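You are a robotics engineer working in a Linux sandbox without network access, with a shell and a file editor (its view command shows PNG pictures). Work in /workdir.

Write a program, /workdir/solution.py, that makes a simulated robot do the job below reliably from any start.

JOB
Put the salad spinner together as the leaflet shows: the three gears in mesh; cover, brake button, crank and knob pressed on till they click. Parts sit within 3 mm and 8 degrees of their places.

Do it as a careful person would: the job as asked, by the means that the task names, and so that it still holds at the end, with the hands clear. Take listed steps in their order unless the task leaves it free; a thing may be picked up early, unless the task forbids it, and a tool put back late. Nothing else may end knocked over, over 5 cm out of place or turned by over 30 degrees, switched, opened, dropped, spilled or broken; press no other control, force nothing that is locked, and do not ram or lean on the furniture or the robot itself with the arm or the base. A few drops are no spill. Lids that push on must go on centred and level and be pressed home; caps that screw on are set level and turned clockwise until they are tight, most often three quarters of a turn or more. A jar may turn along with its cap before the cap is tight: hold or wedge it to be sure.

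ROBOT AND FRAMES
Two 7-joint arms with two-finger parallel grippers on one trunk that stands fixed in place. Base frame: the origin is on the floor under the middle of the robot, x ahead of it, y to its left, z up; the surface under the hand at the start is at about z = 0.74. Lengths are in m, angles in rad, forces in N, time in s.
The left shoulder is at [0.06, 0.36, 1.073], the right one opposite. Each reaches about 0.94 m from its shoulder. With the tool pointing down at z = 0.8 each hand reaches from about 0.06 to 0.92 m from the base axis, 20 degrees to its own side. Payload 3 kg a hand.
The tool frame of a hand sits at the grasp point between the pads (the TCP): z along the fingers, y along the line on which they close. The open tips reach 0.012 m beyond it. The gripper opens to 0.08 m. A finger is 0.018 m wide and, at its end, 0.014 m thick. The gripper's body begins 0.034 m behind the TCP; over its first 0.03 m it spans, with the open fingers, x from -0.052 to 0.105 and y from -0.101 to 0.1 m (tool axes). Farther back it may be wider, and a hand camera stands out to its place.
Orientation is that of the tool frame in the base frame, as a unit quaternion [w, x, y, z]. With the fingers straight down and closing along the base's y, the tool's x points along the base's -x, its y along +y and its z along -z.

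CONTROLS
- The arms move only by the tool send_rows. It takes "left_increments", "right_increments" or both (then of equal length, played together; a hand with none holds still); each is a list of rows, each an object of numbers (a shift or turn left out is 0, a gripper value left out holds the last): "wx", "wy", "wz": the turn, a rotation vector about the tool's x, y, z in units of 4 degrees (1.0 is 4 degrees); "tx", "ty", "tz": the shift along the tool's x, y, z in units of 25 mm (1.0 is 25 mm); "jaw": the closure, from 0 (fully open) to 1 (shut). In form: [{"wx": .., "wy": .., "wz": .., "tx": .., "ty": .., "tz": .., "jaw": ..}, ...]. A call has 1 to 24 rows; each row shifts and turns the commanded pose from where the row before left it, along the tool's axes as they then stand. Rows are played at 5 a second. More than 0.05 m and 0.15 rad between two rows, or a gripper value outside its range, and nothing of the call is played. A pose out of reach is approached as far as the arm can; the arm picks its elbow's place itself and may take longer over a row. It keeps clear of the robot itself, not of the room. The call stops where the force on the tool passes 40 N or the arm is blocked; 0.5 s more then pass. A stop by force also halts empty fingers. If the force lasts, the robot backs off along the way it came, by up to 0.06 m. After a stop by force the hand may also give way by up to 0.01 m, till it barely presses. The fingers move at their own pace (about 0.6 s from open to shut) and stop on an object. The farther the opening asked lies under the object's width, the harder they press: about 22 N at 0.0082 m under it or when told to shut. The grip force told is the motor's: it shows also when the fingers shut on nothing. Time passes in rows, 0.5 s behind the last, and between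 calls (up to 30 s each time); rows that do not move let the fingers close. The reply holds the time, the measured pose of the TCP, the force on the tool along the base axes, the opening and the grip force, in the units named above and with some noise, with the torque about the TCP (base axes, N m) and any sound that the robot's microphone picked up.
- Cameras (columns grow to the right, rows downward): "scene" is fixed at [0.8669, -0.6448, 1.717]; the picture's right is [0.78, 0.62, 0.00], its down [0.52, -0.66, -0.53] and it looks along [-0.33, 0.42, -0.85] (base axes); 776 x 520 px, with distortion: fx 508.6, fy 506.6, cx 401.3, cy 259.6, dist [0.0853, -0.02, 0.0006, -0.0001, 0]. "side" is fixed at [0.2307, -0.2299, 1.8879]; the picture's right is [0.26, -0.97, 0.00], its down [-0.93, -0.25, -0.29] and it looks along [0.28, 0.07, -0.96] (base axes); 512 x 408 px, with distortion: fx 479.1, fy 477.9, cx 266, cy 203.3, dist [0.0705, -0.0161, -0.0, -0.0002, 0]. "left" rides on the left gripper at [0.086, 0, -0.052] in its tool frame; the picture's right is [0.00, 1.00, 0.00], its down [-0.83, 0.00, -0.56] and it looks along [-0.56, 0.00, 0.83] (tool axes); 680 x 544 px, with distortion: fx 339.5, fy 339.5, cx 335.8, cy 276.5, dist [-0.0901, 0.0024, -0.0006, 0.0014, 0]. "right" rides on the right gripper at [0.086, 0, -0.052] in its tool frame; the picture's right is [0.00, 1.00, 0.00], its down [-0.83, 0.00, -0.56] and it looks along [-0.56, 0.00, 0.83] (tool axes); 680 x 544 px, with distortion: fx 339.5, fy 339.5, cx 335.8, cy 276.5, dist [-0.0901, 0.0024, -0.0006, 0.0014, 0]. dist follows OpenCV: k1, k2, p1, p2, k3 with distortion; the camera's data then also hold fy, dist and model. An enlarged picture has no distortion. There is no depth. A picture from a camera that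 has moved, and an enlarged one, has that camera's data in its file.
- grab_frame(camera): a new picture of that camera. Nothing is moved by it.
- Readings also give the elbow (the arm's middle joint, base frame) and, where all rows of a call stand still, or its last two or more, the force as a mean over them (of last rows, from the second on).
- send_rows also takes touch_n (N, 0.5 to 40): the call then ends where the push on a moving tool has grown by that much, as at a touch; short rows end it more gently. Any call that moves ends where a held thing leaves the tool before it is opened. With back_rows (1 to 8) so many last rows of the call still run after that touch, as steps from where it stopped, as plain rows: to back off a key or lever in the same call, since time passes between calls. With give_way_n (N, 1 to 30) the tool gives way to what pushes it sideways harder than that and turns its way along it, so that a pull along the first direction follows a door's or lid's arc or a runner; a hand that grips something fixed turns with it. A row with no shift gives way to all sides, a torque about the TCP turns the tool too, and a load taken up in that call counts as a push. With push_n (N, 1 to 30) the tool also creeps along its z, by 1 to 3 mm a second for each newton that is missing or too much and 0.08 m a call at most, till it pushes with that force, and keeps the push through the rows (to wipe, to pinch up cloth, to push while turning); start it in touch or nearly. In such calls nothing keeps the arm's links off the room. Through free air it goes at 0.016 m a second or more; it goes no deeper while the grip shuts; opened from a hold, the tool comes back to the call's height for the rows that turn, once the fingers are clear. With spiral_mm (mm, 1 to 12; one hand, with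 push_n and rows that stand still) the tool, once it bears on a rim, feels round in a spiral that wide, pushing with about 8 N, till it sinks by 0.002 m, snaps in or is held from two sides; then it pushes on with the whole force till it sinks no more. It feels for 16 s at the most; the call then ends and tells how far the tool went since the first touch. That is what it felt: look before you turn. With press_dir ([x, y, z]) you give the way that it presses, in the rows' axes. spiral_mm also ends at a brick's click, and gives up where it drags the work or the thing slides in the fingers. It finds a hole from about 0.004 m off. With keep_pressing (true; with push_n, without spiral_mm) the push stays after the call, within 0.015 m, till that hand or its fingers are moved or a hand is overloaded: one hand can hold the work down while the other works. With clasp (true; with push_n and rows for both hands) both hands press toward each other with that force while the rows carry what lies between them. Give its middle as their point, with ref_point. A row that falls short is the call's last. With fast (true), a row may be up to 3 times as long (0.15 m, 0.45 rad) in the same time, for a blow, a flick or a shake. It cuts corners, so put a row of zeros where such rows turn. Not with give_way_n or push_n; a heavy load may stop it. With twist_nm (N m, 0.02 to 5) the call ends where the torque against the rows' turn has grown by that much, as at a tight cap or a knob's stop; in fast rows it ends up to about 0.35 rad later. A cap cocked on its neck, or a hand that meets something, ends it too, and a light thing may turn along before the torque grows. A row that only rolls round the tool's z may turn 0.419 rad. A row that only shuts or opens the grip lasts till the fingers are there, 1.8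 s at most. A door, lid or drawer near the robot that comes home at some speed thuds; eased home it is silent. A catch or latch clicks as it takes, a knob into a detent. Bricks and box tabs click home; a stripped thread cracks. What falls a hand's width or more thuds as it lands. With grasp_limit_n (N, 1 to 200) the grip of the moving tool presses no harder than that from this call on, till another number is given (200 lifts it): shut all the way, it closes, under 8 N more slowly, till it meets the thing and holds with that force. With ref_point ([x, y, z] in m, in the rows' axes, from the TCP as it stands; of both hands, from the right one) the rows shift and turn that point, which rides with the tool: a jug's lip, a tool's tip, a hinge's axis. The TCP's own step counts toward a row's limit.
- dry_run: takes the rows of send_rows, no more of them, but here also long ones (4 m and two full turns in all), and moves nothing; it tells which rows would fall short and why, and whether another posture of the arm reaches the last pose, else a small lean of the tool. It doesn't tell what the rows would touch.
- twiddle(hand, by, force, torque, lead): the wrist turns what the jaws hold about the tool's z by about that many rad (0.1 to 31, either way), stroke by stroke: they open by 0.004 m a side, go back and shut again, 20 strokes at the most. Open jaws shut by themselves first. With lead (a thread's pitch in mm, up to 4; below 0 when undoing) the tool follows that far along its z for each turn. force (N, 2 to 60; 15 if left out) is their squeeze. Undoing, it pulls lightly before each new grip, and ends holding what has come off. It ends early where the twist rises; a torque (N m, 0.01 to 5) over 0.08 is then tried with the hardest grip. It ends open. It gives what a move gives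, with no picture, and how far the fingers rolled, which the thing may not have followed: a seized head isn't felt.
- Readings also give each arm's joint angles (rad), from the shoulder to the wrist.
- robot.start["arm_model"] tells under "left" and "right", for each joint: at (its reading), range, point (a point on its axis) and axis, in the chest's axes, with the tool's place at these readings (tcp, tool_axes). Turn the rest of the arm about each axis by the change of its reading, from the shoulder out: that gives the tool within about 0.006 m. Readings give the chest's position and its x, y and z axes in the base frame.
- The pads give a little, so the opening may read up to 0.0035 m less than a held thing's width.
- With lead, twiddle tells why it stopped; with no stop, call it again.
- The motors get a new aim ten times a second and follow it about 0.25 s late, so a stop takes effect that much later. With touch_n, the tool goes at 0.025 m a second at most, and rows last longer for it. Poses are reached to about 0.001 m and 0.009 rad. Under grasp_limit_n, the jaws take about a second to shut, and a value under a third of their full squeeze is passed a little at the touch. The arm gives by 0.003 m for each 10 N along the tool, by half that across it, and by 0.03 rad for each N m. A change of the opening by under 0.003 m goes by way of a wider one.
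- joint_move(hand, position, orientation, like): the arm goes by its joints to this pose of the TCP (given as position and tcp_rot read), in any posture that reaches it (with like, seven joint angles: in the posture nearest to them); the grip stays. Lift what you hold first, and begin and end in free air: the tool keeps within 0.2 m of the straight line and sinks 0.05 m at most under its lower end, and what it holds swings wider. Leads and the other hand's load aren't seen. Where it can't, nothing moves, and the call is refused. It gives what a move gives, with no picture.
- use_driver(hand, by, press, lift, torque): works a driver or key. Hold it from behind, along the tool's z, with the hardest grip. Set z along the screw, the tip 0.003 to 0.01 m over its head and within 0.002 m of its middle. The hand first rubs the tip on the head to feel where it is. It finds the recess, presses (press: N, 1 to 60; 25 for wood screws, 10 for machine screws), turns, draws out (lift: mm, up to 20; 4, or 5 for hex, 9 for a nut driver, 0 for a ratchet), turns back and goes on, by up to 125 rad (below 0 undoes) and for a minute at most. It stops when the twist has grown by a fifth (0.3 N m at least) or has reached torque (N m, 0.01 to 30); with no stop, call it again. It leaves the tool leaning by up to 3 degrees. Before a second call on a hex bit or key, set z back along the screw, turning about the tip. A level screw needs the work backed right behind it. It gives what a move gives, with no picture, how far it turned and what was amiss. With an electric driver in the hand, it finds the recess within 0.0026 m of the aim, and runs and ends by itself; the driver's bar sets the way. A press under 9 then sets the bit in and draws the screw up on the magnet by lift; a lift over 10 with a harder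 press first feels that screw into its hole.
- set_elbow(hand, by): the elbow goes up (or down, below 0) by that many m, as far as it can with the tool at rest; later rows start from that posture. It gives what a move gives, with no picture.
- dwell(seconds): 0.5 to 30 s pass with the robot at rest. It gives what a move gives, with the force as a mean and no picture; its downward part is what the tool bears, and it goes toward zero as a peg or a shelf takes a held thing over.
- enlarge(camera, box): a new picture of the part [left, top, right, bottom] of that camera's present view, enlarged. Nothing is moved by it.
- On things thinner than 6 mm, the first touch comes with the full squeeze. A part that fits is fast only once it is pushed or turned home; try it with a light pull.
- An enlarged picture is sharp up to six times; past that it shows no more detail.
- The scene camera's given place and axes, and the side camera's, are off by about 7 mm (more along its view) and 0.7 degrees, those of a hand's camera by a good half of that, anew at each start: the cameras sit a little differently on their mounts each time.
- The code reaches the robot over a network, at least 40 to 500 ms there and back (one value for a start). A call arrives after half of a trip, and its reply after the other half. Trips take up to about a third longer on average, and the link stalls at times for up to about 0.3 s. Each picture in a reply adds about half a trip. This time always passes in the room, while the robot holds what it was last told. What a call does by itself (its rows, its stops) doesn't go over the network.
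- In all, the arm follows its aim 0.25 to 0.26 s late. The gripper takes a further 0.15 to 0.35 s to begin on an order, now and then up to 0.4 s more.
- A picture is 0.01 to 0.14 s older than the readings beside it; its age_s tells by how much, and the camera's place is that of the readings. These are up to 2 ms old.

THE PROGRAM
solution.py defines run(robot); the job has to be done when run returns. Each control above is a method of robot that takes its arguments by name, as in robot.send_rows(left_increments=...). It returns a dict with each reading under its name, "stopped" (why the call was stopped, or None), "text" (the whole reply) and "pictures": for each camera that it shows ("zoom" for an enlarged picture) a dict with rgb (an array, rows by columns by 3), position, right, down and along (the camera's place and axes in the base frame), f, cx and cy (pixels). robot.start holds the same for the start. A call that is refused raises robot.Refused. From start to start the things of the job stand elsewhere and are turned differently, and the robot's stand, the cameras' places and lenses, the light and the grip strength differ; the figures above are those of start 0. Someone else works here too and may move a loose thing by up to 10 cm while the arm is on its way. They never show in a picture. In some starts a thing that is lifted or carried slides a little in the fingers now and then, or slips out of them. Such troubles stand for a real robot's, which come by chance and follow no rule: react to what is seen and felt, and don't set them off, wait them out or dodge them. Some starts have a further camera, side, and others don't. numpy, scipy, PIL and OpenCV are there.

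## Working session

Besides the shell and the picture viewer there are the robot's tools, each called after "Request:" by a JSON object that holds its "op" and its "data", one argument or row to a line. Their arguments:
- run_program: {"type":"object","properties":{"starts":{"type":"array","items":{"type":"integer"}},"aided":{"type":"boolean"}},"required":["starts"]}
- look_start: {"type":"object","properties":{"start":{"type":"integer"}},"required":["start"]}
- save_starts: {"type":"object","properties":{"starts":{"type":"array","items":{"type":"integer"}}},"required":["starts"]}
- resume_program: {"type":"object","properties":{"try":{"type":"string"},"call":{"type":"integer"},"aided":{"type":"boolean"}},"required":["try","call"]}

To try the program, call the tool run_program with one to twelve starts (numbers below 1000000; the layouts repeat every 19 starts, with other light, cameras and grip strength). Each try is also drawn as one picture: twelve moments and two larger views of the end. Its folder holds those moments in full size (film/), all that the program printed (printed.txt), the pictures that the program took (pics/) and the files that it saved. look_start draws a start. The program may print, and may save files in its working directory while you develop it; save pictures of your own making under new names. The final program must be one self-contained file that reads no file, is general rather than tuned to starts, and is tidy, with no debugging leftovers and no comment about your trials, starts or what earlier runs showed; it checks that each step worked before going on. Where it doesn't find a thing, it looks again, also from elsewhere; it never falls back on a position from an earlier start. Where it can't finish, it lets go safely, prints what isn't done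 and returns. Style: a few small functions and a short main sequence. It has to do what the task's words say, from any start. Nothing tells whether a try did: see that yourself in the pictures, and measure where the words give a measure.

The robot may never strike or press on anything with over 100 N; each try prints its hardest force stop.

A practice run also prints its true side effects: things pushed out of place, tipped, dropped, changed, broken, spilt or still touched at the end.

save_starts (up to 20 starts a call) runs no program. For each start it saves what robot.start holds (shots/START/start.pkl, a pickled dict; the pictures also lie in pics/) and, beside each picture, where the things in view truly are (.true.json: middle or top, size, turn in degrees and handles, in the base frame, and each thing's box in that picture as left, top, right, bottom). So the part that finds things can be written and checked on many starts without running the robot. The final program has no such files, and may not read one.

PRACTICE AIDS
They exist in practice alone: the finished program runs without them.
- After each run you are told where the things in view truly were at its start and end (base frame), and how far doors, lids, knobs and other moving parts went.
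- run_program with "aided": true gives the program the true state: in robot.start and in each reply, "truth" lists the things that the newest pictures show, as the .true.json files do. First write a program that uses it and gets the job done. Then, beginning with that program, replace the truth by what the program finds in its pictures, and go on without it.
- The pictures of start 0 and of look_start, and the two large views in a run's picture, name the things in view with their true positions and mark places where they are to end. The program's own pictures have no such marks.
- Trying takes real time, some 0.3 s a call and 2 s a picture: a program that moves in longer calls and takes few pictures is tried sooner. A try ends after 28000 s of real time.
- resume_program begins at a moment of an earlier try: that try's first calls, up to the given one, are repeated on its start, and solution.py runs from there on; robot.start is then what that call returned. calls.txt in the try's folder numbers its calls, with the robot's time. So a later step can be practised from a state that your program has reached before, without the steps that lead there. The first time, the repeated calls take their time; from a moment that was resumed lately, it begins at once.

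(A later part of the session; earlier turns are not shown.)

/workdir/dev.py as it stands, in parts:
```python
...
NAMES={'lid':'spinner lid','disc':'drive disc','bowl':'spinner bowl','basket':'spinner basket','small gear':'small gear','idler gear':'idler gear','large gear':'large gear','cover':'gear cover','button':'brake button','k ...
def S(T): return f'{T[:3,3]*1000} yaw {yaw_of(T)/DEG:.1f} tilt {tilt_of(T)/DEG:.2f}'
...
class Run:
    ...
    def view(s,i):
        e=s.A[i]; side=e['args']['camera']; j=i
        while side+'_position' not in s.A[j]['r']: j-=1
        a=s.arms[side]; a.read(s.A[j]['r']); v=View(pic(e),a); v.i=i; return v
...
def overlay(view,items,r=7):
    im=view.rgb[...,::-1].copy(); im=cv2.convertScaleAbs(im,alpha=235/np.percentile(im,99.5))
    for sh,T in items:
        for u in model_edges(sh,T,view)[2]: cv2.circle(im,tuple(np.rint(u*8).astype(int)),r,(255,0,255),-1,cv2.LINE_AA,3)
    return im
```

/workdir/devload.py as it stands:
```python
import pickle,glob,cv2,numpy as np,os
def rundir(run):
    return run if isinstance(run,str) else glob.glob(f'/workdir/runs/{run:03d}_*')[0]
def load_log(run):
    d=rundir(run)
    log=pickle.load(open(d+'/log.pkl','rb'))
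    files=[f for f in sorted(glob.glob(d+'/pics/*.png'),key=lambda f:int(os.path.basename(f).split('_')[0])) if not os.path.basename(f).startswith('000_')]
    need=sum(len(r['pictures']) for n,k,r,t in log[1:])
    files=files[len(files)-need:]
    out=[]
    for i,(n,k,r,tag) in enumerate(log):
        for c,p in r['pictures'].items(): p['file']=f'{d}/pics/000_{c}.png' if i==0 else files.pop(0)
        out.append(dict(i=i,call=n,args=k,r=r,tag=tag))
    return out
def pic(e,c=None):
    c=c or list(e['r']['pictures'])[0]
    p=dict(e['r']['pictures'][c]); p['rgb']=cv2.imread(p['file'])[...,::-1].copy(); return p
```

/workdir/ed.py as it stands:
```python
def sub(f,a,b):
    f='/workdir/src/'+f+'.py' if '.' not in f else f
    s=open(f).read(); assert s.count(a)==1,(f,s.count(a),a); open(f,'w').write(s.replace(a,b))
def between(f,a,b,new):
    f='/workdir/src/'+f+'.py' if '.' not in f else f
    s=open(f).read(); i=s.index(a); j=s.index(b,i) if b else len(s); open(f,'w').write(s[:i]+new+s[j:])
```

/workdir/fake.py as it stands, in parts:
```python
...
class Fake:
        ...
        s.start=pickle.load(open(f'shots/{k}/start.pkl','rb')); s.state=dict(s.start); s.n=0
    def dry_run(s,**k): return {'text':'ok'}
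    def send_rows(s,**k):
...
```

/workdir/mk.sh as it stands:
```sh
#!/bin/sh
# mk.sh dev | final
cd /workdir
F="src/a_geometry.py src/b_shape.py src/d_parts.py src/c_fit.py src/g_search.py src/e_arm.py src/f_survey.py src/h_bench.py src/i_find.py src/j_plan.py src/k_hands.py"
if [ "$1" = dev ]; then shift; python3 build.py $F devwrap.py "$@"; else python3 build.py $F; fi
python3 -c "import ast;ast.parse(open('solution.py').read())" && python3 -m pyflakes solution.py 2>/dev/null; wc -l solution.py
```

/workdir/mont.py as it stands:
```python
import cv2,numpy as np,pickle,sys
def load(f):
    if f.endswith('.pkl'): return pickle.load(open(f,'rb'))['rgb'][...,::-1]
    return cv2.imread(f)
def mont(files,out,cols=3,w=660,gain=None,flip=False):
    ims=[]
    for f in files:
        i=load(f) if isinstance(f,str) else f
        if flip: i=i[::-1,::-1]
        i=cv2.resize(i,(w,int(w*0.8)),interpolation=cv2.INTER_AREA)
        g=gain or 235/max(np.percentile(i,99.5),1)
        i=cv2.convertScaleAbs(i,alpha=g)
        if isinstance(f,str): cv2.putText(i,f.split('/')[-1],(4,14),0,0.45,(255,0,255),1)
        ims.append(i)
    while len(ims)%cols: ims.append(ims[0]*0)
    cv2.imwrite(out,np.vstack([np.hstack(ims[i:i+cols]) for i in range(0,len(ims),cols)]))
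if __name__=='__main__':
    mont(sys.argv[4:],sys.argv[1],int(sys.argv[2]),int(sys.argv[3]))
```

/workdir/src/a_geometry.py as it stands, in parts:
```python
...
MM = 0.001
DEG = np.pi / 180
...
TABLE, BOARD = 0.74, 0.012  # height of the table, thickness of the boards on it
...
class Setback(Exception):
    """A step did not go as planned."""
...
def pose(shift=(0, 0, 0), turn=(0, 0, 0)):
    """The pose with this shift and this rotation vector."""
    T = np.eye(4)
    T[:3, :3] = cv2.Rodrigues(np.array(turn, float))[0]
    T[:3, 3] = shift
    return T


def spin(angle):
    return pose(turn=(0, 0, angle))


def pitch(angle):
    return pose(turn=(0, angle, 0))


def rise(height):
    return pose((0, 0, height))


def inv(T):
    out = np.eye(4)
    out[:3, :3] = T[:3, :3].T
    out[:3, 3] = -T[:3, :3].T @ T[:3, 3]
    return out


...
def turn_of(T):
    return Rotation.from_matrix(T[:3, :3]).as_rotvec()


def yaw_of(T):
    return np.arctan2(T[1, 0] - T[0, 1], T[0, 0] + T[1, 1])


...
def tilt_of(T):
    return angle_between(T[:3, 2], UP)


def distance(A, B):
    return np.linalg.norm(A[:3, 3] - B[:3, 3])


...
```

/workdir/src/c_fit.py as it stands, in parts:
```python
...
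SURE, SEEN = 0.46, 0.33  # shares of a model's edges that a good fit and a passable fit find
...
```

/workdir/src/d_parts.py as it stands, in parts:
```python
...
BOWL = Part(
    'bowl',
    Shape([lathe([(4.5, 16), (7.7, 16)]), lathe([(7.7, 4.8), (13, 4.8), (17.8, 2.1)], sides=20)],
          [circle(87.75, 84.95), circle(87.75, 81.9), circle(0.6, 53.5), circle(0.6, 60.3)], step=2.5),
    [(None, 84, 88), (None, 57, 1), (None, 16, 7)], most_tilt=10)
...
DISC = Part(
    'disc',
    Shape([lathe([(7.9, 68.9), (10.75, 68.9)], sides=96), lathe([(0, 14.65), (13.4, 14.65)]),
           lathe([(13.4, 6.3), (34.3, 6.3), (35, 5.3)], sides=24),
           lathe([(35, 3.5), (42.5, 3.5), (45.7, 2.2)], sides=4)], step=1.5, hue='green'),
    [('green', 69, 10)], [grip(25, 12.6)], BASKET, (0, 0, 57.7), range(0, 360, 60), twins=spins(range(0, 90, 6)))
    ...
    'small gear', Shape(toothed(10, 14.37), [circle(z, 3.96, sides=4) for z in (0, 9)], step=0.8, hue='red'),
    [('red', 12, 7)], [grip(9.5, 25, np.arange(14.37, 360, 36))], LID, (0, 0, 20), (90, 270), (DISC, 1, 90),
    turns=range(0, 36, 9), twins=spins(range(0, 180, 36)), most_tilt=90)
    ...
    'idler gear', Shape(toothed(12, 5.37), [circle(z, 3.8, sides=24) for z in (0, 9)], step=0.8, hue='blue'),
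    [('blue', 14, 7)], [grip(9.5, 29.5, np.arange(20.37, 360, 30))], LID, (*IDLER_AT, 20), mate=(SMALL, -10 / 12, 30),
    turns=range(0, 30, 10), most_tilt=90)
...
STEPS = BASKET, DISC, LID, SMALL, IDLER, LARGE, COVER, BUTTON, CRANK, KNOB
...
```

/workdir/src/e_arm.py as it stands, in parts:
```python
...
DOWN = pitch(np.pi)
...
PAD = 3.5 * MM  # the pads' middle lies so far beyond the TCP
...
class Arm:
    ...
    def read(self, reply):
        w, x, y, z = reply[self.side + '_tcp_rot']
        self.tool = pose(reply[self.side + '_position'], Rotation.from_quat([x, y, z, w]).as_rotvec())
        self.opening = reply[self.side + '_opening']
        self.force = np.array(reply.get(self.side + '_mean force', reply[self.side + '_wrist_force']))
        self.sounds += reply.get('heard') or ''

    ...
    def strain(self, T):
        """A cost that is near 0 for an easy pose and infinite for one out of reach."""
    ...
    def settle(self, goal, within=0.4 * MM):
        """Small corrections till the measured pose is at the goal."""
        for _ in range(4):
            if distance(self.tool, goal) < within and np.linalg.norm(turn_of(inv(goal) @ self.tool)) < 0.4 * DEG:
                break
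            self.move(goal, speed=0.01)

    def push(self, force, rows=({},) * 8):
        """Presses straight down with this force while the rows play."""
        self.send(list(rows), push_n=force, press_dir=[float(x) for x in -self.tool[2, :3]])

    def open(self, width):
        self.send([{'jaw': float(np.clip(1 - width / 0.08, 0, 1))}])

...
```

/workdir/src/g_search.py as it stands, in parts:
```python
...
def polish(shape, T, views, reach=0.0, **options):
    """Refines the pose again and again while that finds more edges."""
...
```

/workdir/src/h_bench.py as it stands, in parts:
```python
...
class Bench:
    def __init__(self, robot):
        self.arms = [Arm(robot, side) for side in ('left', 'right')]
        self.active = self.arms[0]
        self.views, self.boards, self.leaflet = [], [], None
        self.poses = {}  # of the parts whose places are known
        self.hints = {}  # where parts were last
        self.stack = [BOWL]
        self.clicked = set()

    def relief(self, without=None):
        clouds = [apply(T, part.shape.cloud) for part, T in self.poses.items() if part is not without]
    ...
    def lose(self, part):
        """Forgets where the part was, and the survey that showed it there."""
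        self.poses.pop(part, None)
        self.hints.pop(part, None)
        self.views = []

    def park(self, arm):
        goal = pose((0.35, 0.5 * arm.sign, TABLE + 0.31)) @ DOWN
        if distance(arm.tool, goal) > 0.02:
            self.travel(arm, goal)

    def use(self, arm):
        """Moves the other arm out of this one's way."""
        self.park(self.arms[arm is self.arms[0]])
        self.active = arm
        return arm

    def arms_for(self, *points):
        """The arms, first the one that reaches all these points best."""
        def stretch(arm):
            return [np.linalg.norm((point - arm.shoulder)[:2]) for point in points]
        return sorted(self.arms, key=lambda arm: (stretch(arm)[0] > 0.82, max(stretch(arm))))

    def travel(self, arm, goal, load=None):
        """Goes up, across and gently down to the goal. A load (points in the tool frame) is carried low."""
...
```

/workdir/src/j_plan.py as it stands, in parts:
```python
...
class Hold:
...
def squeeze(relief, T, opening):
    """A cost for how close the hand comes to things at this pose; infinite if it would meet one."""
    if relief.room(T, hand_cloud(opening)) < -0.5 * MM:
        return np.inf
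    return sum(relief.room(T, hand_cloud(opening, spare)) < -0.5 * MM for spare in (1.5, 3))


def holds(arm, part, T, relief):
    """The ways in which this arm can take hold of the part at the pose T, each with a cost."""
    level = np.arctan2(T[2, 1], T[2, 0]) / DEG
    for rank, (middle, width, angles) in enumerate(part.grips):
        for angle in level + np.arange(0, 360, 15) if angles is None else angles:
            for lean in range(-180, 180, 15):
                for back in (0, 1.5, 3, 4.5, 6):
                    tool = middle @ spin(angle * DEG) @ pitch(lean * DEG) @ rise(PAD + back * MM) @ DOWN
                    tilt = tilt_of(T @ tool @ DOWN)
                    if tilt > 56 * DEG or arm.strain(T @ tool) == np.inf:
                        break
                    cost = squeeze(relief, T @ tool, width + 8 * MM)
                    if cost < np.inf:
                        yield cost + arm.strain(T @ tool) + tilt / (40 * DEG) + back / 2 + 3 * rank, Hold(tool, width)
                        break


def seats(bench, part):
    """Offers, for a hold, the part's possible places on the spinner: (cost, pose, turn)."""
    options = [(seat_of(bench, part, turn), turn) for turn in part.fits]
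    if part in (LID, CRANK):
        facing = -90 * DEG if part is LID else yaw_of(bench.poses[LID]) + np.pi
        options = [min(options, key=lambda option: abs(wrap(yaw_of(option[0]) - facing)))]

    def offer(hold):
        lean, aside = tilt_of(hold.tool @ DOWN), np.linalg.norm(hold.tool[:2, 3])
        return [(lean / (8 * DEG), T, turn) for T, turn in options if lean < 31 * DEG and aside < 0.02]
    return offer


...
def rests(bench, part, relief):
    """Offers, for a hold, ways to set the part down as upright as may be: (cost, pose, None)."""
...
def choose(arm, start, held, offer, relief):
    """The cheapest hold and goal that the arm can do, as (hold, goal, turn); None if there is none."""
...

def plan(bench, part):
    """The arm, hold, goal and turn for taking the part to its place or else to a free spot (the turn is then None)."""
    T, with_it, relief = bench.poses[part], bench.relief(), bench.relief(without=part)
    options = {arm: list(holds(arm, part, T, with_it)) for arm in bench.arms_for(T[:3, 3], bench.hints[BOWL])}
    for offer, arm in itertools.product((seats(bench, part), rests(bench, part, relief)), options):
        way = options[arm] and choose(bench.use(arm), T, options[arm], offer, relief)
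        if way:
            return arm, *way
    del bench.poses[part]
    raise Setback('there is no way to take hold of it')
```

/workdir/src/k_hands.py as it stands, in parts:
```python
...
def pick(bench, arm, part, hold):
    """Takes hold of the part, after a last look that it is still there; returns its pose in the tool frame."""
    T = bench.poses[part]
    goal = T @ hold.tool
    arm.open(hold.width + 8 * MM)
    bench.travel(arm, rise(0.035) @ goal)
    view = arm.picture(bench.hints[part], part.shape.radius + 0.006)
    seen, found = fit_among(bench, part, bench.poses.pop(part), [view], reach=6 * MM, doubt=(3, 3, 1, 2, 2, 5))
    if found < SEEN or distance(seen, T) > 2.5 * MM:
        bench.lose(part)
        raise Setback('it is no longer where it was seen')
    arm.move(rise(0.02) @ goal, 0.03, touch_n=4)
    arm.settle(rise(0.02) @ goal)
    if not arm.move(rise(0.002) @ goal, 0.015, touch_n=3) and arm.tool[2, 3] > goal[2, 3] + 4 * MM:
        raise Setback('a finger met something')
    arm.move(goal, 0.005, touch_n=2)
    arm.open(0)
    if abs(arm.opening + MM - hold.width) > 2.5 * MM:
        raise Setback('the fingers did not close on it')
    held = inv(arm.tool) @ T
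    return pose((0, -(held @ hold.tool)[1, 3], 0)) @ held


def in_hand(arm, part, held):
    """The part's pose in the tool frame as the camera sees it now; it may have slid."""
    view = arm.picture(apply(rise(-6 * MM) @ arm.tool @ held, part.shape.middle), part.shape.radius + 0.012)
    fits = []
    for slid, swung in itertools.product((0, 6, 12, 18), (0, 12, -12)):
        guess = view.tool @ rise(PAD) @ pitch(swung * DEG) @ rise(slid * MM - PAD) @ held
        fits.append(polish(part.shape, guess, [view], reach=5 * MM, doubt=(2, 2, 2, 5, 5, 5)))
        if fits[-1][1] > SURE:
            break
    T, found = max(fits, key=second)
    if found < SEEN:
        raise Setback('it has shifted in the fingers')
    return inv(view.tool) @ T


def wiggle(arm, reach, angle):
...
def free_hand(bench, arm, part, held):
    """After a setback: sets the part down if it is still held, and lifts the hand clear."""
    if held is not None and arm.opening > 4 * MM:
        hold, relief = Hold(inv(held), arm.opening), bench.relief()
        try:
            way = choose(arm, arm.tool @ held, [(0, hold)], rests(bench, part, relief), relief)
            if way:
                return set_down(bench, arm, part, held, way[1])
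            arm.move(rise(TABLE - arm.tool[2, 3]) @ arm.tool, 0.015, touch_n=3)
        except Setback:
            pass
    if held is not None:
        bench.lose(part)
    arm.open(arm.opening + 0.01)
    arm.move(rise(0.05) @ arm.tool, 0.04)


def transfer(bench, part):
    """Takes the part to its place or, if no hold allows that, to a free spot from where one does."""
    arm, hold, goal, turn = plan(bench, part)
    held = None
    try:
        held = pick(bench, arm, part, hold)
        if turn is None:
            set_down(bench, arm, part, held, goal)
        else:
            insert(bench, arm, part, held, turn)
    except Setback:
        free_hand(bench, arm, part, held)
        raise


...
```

```bash
cd /workdir && cat > t19.py <<'E'
from ed import *
sub('e_arm',"""        self.opening = reply[self.side + '_opening']
""","""        self.opening = reply[self.side + '_opening']
        self.wound = abs(reply[self.side + '_joint angles'][2]) > 75 * DEG
""")
sub('e_arm',"""    def push(self""","""    def unwind(self):
        \"\"\"Returns to the usual posture, elbow up, with the tool where it is.\"\"\"
        x, y, z, w = Rotation.from_matrix(self.tool[:3, :3]).as_quat().tolist()
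        with contextlib.suppress(self.robot.Refused):
            self.read(self.robot.joint_move(hand=self.side, position=self.tool[:3, 3].tolist(), orientation=[w, x, y, z],
                                            like=[-0.5, 0.2, -0.2, 2.0, 0.0, 1.0, -0.7]))

    def push(self""")
between('h_bench','    def park(','    def arms_for','''    def park(self, arm):
        goal = pose((0.5, 0.72 * arm.sign, TABLE + 0.31)) @ DOWN
        if distance(arm.tool, goal) > 0.02:
            self.travel(arm, goal)
        if arm.wound:
            arm.unwind()

    def use(self, arm):
        """Gets this arm ready and the other out of its way."""
        for each in self.arms:
            if each is not arm or arm.wound:
                self.park(each)
        self.active = arm
        return arm

''')
sub('h_bench',"""        self.clicked = set()
""","""        self.clicked = set()
        self.mishaps = []  # the tool's poses in holds that came to nothing
""")
sub('d_parts',"(90, 270), (DISC","(0, 180), (DISC")
sub('d_parts',"np.arange(20.37, 360, 30)","np.arange(5.37, 360, 15)")
between('j_plan','def holds(','def seats','''def holds(bench, arm, part, step):
    """The ways in which this arm can take hold of the part, so many degrees apart, each with a cost."""
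    T, relief = bench.poses[part], bench.relief()
    level = np.arctan2(T[2, 1], T[2, 0]) / DEG
    for rank, (middle, width, angles) in enumerate(part.grips):
        for angle, lean in itertools.product(level + np.arange(0, 360, step) if angles is None else angles, range(-180, 180, step)):
            for back in (0, 1.5, 3, 4.5, 6):
                tool = middle @ spin(angle * DEG) @ pitch(lean * DEG) @ rise(PAD + back * MM) @ DOWN
                tilt = tilt_of(T @ tool @ DOWN)
                if tilt > 56 * DEG or arm.strain(T @ tool) == np.inf:
                    break
                cost = squeeze(relief, T @ tool, width + 8 * MM)
                if cost < np.inf:
                    cost += 1.5 * sum(distance(M, T @ tool) < 0.01 and angle_of(inv(M) @ T @ tool) < 20 * DEG for M in bench.mishaps)
                    yield cost + arm.strain(T @ tool) + tilt / (40 * DEG) + back / 2 + 3 * rank, Hold(tool, width)
                    break


''')
between('j_plan','def plan(',None,'''def plan(bench, part):
    """The arm, hold, goal and turn for taking the part to its place or else to a free spot (the turn is then None)."""
    T, relief = bench.poses[part], bench.relief(without=part)
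    for step in (15, 5):
        options = {arm: list(holds(bench, arm, part, step)) for arm in bench.arms_for(T[:3, 3], bench.hints[BOWL])}
        for offer, arm in itertools.product((seats(bench, part), rests(bench, part, relief)), options):
            way = options[arm] and choose(bench.use(arm), T, options[arm], offer, relief)
            if way:
                return arm, *way
    del bench.poses[part]
    raise Setback('there is no way to take hold of it')


''')
sub('a_geometry',"def yaw_of(T):","def angle_of(T):\n    return np.linalg.norm(turn_of(T))\n\n\ndef yaw_of(T):")
sub('e_arm',"np.linalg.norm(turn_of(inv(goal) @ self.tool))","angle_of(inv(goal) @ self.tool)")
sub('k_hands',"""    if found < SEEN or distance(seen, T) > 2.5 * MM:
        bench.lose(part)
        raise Setback('it is no longer where it was seen')
""","""    if found < SEEN:
        bench.lose(part)
    if found < SEEN or distance(seen, T) > 2.5 * MM:
        raise Setback('it is no longer where it was seen')
""")
sub('k_hands',"""    held = None
    try:
        held = pick(""","""    held, grasp = None, bench.poses[part] @ hold.tool
    try:
        held = pick(""")
sub('k_hands',"""    except Setback:
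        free_hand(""","""    except Setback:
        bench.mishaps.append(grasp)
        free_hand(""")
E
python3 t19.py && sed -i "s/def dry_run(s,\*\*k)/def joint_move(s,**k): return dict(s.state)\n    def dry_run(s,**k)/" fake.py && (python3 fake.py 0 1 2 3 4 5 6 7 8 9 > v/f1.txt & python3 fake.py 10 11 12 13 14 15 16 17 18 > v/f2.txt; wait; cat v/f1.txt v/f2.txt | sed 's/-0/0/g')
```

```text
0: bas:l0/0 dis:l0/0 lid:r0/0 sma:l0/0 idl:r0/0 lar:r0/0 cov:r0/0 bra:r0/0 cra:r0/0 kno:r0/0 150 s 12
1: bas:l0/0 dis:l0/0 lid:r0/0 sma:l0/0 idl:l0/0 lar:l0/0 cov:r0/0 bra:r0/0 cra:l0/0 kno:r0/0 160 s 10
2: bas:l0/0 dis:l0/0 lid:r0/0 small gear RELAY [0.38 0.1 ] sma:r0/0 idl:l15/1 lar:l0/0 cov:r0/0 bra:r0/0 cra:r15/1 kno:r0/0 157 s 13
3: bas:l0/0 dis:l0/0 lid:r0/0 sma:l0/0 idl:l0/0 lar:r0/0 cov:r0/0 bra:r0/0 cra:r0/0 kno:r0/0 151 s 12
4: bas:l0/0 dis:l0/0 lid:r0/0 sma:r0/0 idl:r0/0 lar:l0/0 cov:r0/0 bra:r0/0 cra:r0/0 kno:r0/0 149 s 10
5: bas:l0/0 dis:l0/0 lid:r0/0 sma:r0/0 idl:r0/0 lar:r0/0 cov:r0/0 bra:r0/0 cra:r0/0 kno:r0/0 141 s 11
6: bas:l0/0 dis:l0/0 lid:r0/0 sma:l0/0 idl:r15/1 lar:l0/0 cov:r0/0 bra:r0/0 cra:r0/0 kno:r0/0 158 s 12
7: bas:l0/0 dis:l0/0 lid:r0/0 sma:l0/0 idl:r0/0 lar:r0/0 cov:r0/0 bra:r0/0 cra:r0/0 kno:r0/0 153 s 12
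8: bas:l0/0 dis:l0/0 lid:r0/0 sma:l0/0 idl:r0/0 lar:l0/0 cov:r0/0 bra:r0/0 crank RELAY [ 0.61 0.2 ] cra:r0/0 kno:r0/0 173 s 12
9: bas:l15/0 dis:r15/0 lid:r0/0 sma:l15/1 idl:r0/0 lar:r0/0 cov:r0/0 bra:r0/0 cra:r0/0 kno:r0/0 154 s 6
10: bas:l0/0 dis:l0/0 lid:r0/0 sma:l0/0 idl:l0/0 lar:l0/0 cov:r0/0 bra:l0/0 cra:r0/0 kno:r0/0 156 s 12
11: bas:l0/0 dis:l0/0 lid:r0/0 sma:l0/0 idl:r0/0 lar:l0/0 cov:r0/0 bra:r0/0 cra:r0/0 kno:r0/0 162 s 10
12: bas:l0/0 dis:l0/0 lid:r0/0 sma:l0/0 idl:l15/1 lar:r0/0 cov:r0/0 bra:r0/0 cra:r0/0 kno:r0/0 149 s 11
13: bas:l0/0 dis:l0/0 lid:r0/0 sma:l0/0 idl:l0/0 lar:l0/0 cov:r0/0 bra:r0/0 cra:r30/2 kno:r0/0 151 s 11
14: bas:l0/0 dis:r0/0 lid:r0/0 sma:r0/0 idl:r0/0 lar:r0/0 cov:r0/0 bra:r10/4 cra:r0/0 kno:r0/0 142 s 16
15: bas:l0/0 dis:r0/0 lid:r0/0 sma:r0/0 idl:l0/0 lar:r0/0 cov:r0/0 bra:r0/0 cra:r0/0 kno:r0/0 153 s 11
16: bas:l0/0 dis:l0/0 lid:r0/0 sma:l0/0 idl:l0/0 lar:l0/0 cov:l0/0 bra:r0/0 cra:r15/1 kno:r0/0 148 s 11
17: bas:l0/0 dis:l0/0 lid:r0/0 sma:l0/0 idl:l0/0 lar:l0/0 cov:r0/0 bra:l0/0 cra:r0/0 kno:r0/0 162 s 11
18: bas:l0/0 dis:l0/0 lid:r0/0 sma:l0/0 idl:r0/0 lar:r0/0 cov:r0/0 bra:r0/0 cra:r30/5 kno:r0/0 156 s 12
```

```bash
cd /workdir && sed -n '/===== basket/,/===== disc/p' runs/010_start9/trace.txt | cut -c1-200 | head -50
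```

```text
  233 #119  ===== basket
  237 #121  choose left 42 tool tilt 5 lean 15 head -15 -> [ 719.9 -149.8  749.1] yaw 1.1 tilt 0.0 head -45 turn 0 [-0.6  0.6 57.4] 0s
  245 #126    fit basket 1 moved [ 0.  -0.4  0.1] yaw -0.3 tilt 11.6 q 0.45 | err [-0.2 -0.6  0.1] true tilt 12 yaw -151
  256 #134  picked basket opening 21.0 off [0.3 0.  0.9]
  283 #154     dry: left hand would fall short: row 11 (row 11: joint 1 at its end (1 is at the shoulder); short by 0.01 m and 0.0 rad; another posture of the arm reaches
  283 #155     dry: left hand would fall short: row 11 (row 11: joint 1 at its end (1 is at the shoulder); short by 0.01 m and 0.0 rad; another posture of the arm reaches
  283 #156     dry: left hand would fall short: row 11 (row 11: joint 1 at its end (1 is at the shoulder); short by 0.01 m and 0.0 rad; another posture of the arm reaches
  283 #157     dry: left hand would fall short: row 11, 12 (row 11: joint 1 at its end (1 is at the shoulder); short by 0.01 m and 0.0 rad; another posture of the arm rea
  283 #158     dry: left hand would fall short: row 11, 12 (row 11: joint 1 at its end (1 is at the shoulder); short by 0.01 m and 0.0 rad; another posture of the arm rea
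  283 #159     dry: left hand would fall short: row 11, 12 (row 11: joint 1 at its end (1 is at the shoulder); short by 0.01 m and 0.0 rad; another posture of the arm rea
  283 #160     dry: left hand would fall short: row 11, 12 (row 11: joint 1 at its end (1 is at the shoulder); short by 0.01 m and 0.0 rad; another posture of the arm rea
  283 #161     dry: left hand would fall short: row 11, 18 (row 11: joint 1 at its end (1 is at the shoulder); short by 0.01 m and 0.0 rad; another posture of the arm rea
  283 #162     dry: left hand would fall short: row 11 (row 11: joint 1 at its end (1 is at the shoulder); short by 0.01 m and 0.0 rad; another posture of the arm reaches
  283 #163     dry: left hand would fall short: row 11, 17, 18 (row 11: joint 1 at its end (1 is at the shoulder); short by 0.01 m and 0.0 rad; another posture of the arm
  283 #164     dry: left hand would fall short: row 11, 12 (row 11: joint 1 at its end (1 is at the shoulder); short by 0.01 m and 0.0 rad; another posture of the arm rea
  283 #165     dry: left hand would fall short: row 11, 12, 23, 24 (row 11: joint 1 at its end (1 is at the shoulder); short by 0.01 m and 0.0 rad; another posture of the
  283 #165  choose left 1 None None 0s
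  289 #166     stopped in free_hand basket : stopped in row 21 (left hand): the force on the tool changed by as much as was asked; the commanded pose now l
  292 #168  !! transfer basket the way was blocked
  305 #175    fit bowl 2 moved [-0.2 -0.3  0. ] yaw -0.1 tilt 0.2 q 0.48 | err [-0.3 -0.2  1. ] true tilt 0 yaw 2
  327 #189  survey done
  338 #195  search basket r [ 667.  -136.4  763.5] yaw 5.1 tilt 94.2 q 0.12 23s | err [-121.4 -129.5  -26. ] true tilt 8 yaw -145
  368 #201  search basket r [816.9 -13.  754.4] yaw 14.5 tilt 8.1 q 0.57 1s | err [-0.1  0.5  1. ] true tilt 8 yaw -145
  368 #202  choose right 10 tool tilt 29 lean 30 head 41 -> [ 719.6 -150.1  749.1] yaw 1.0 tilt 0.0 head 29 turn 0 [-4.2 -2.2 62.2] 0s
  373 #205    fit basket 1 moved [-0.3 -0.6 -0.2] yaw 0.3 tilt 8.2 q 0.42 | err [-0.2  0.   0.7] true tilt 8 yaw -145
  384 #213  picked basket opening 20.9 off [-0.9  0.   0.2]
  392 #218  choose right 1 tool tilt 30 lean 30 head 29 -> [ 540.  -133.5  740.1] yaw 1.7 tilt 0.5 head 30 turn None [-5.  -2.7 61.9] 0s
  407 #223     stopped in set_down basket : stopped in row 19 (right hand): the force on the tool changed by as much as was asked; the commanded pose now 
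  410 #225  !! transfer basket it has shifted in the fingers
  419 #232    fit bowl 2 moved [-0.1  0.1 -0.1] yaw -0.7 tilt 0.2 q 0.49 | err [-0.4 -0.1  0.9] true tilt 0 yaw 2
  426 #238  search basket r [ 539.1 -133.9  741. ] yaw 23.8 tilt 0.2 q 0.64 1s | err [-0.8  0.1  0.9] true tilt 0 yaw -158
  426 #239  choose right 105 tool tilt 0 lean 0 head 43 -> [ 719.6 -150.   749. ] yaw 30.2 tilt 0.0 head 50 turn 30 [ 0.   0.  57.5] 0s
  434 #244    fit basket 1 moved [ 0.7  0.2 -0.1] yaw -0.1 tilt 0.2 q 0.65 | err [-0.1  0.3  0.7] true tilt 0 yaw -158
  444 #252  picked basket opening 21.2 off [-1.2  0.  -0.2]
  452 #256    in hand moved [-0.5  0.   0.4] [-0.  -0.1 -0.2] q 0.52 | err [-0.2 -0.3  1. ] true tilt 0 yaw -152
  455 #257    pre off [-0.   0.3 15.1] [-0.  -0.1 -0. ]
  459 #258     push touch off [-0.6  0.7 -0.3] F [-0.1, 0.4, 0.4] open 0.0212 stopped in row 17 (right hand): the force on the t
  461 #259     push 3 off [-0.5  0.7 -0.3] F [-0.06, 0.09, 2.16] open 0.0212 
  461 #259    press True
  471 #268    fit basket 2 moved [-0.3  0.3  0.2] yaw -0.4 tilt 0.2 q 0.68 | err [-0.3  0.2  0.7] true tilt 0 yaw -152
  471 #268  in place basket True [-0.9  1.2 -0.2] rel yaw 29.5
  471 #268  ===== disc
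```

```bash
cd /workdir && cat > t21.py <<'E'
exec(open('dev.py').read())
d=f'/workdir/runs/{sys.argv[1]}_start{sys.argv[2]}'; R=Run(d); F=pickle.load(open(d+'/fits.pkl','rb'))
for k,n,T,vs,r,o,P in F:
    for c,s,m in vs: R.arms[s].mount=m
part=[p for p in STEPS if p.name.startswith(sys.argv[3])][0]
out=[]
for i in map(int,sys.argv[4:]):
    while R.A[i]['call']!='enlarge': i+=1
    v=R.view(i); t=[t for t in R.A[i]['r']['truth'] if t['name']==NAMES.get(part.name,part.name)][0]; print(i,t)
    T=pose(t['centre'],(0,0,t['yaw']*DEG))@pose(-part.shape.middle)
    T2,q=polish(part.shape,T,[v],reach=5*MM,doubt=(2,2,2,5,5,5)); print(S(T2),q)
    out+=[cv2.convertScaleAbs(v.rgb[...,::-1],alpha=235/np.percentile(v.rgb,99.5)),overlay(v,[(part.shape,T2)])]
cv2.imwrite('v/a.png',np.hstack(out))
E
python3 t21.py 010 9 basket 214
```

```text
217 {'name': 'spinner basket', 'centre': [0.72, -0.15, 0.819], 'size': [0.147, 0.147, 0.068], 'yaw': -159.0, 'tilt': 0, 'foot_top_z': [0.784, 0.853]}
[ 719.87 -150.2   785.7 ] yaw -159.0 tilt 0.08 0.32825311996175854
```

View /workdir/v/a.png

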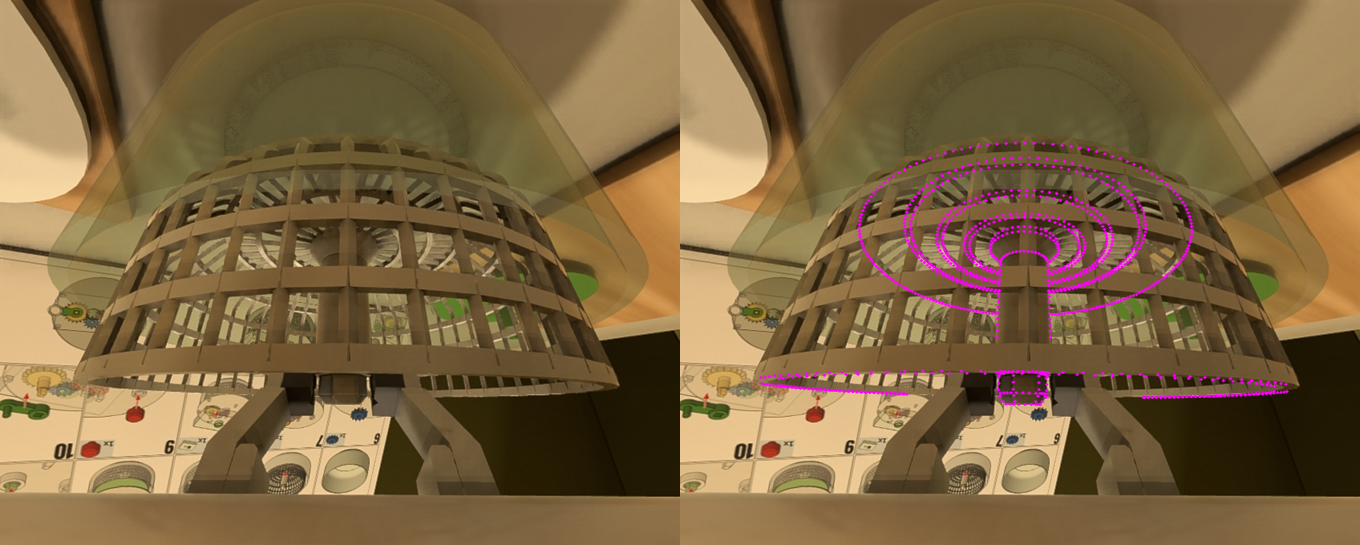

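```bash
cd /workdir && cat > t19.py <<'E'
from ed import *
between('j_plan',"""    def offer(hold):
        lean, aside""",'def free_spots','''    def offer(hold):
        lean, aside, dip = tilt_of(hold.tool @ DOWN), np.linalg.norm(hold.tool[:2, 3]), max(0, -hold.tool[2, 0])
        usable = lean < 31 * DEG and aside < 0.02 and dip < 0.3  # a camera that dips more sees the part edge on
        return [(lean / (8 * DEG) + 4 * dip, T, turn) for T, turn in options if usable]
    return offer


''')
E
python3 t19.py && python3 fake.py 9 13 18 && ./mk.sh dev
```

```text
9: bas:l15/-0 dis:r15/-0 lid:r0/0 sma:l15/1 idl:r0/0 lar:r0/0 cov:r0/0 bra:r0/0 cra:r0/0 kno:r0/0 154 s 7
13: bas:l0/0 dis:l0/0 lid:r0/0 sma:l0/0 idl:l0/0 lar:l0/0 cov:r0/0 bra:r0/0 cra:r30/2 kno:r0/0 151 s 6
18: bas:l0/0 dis:l0/0 lid:r0/0 sma:l0/0 idl:r0/0 lar:r0/0 cov:r0/0 bra:r0/0 crank RELAY [ 0.48 -0.27] FAIL kno:r0/0 144 s 8
1440 solution.py
```

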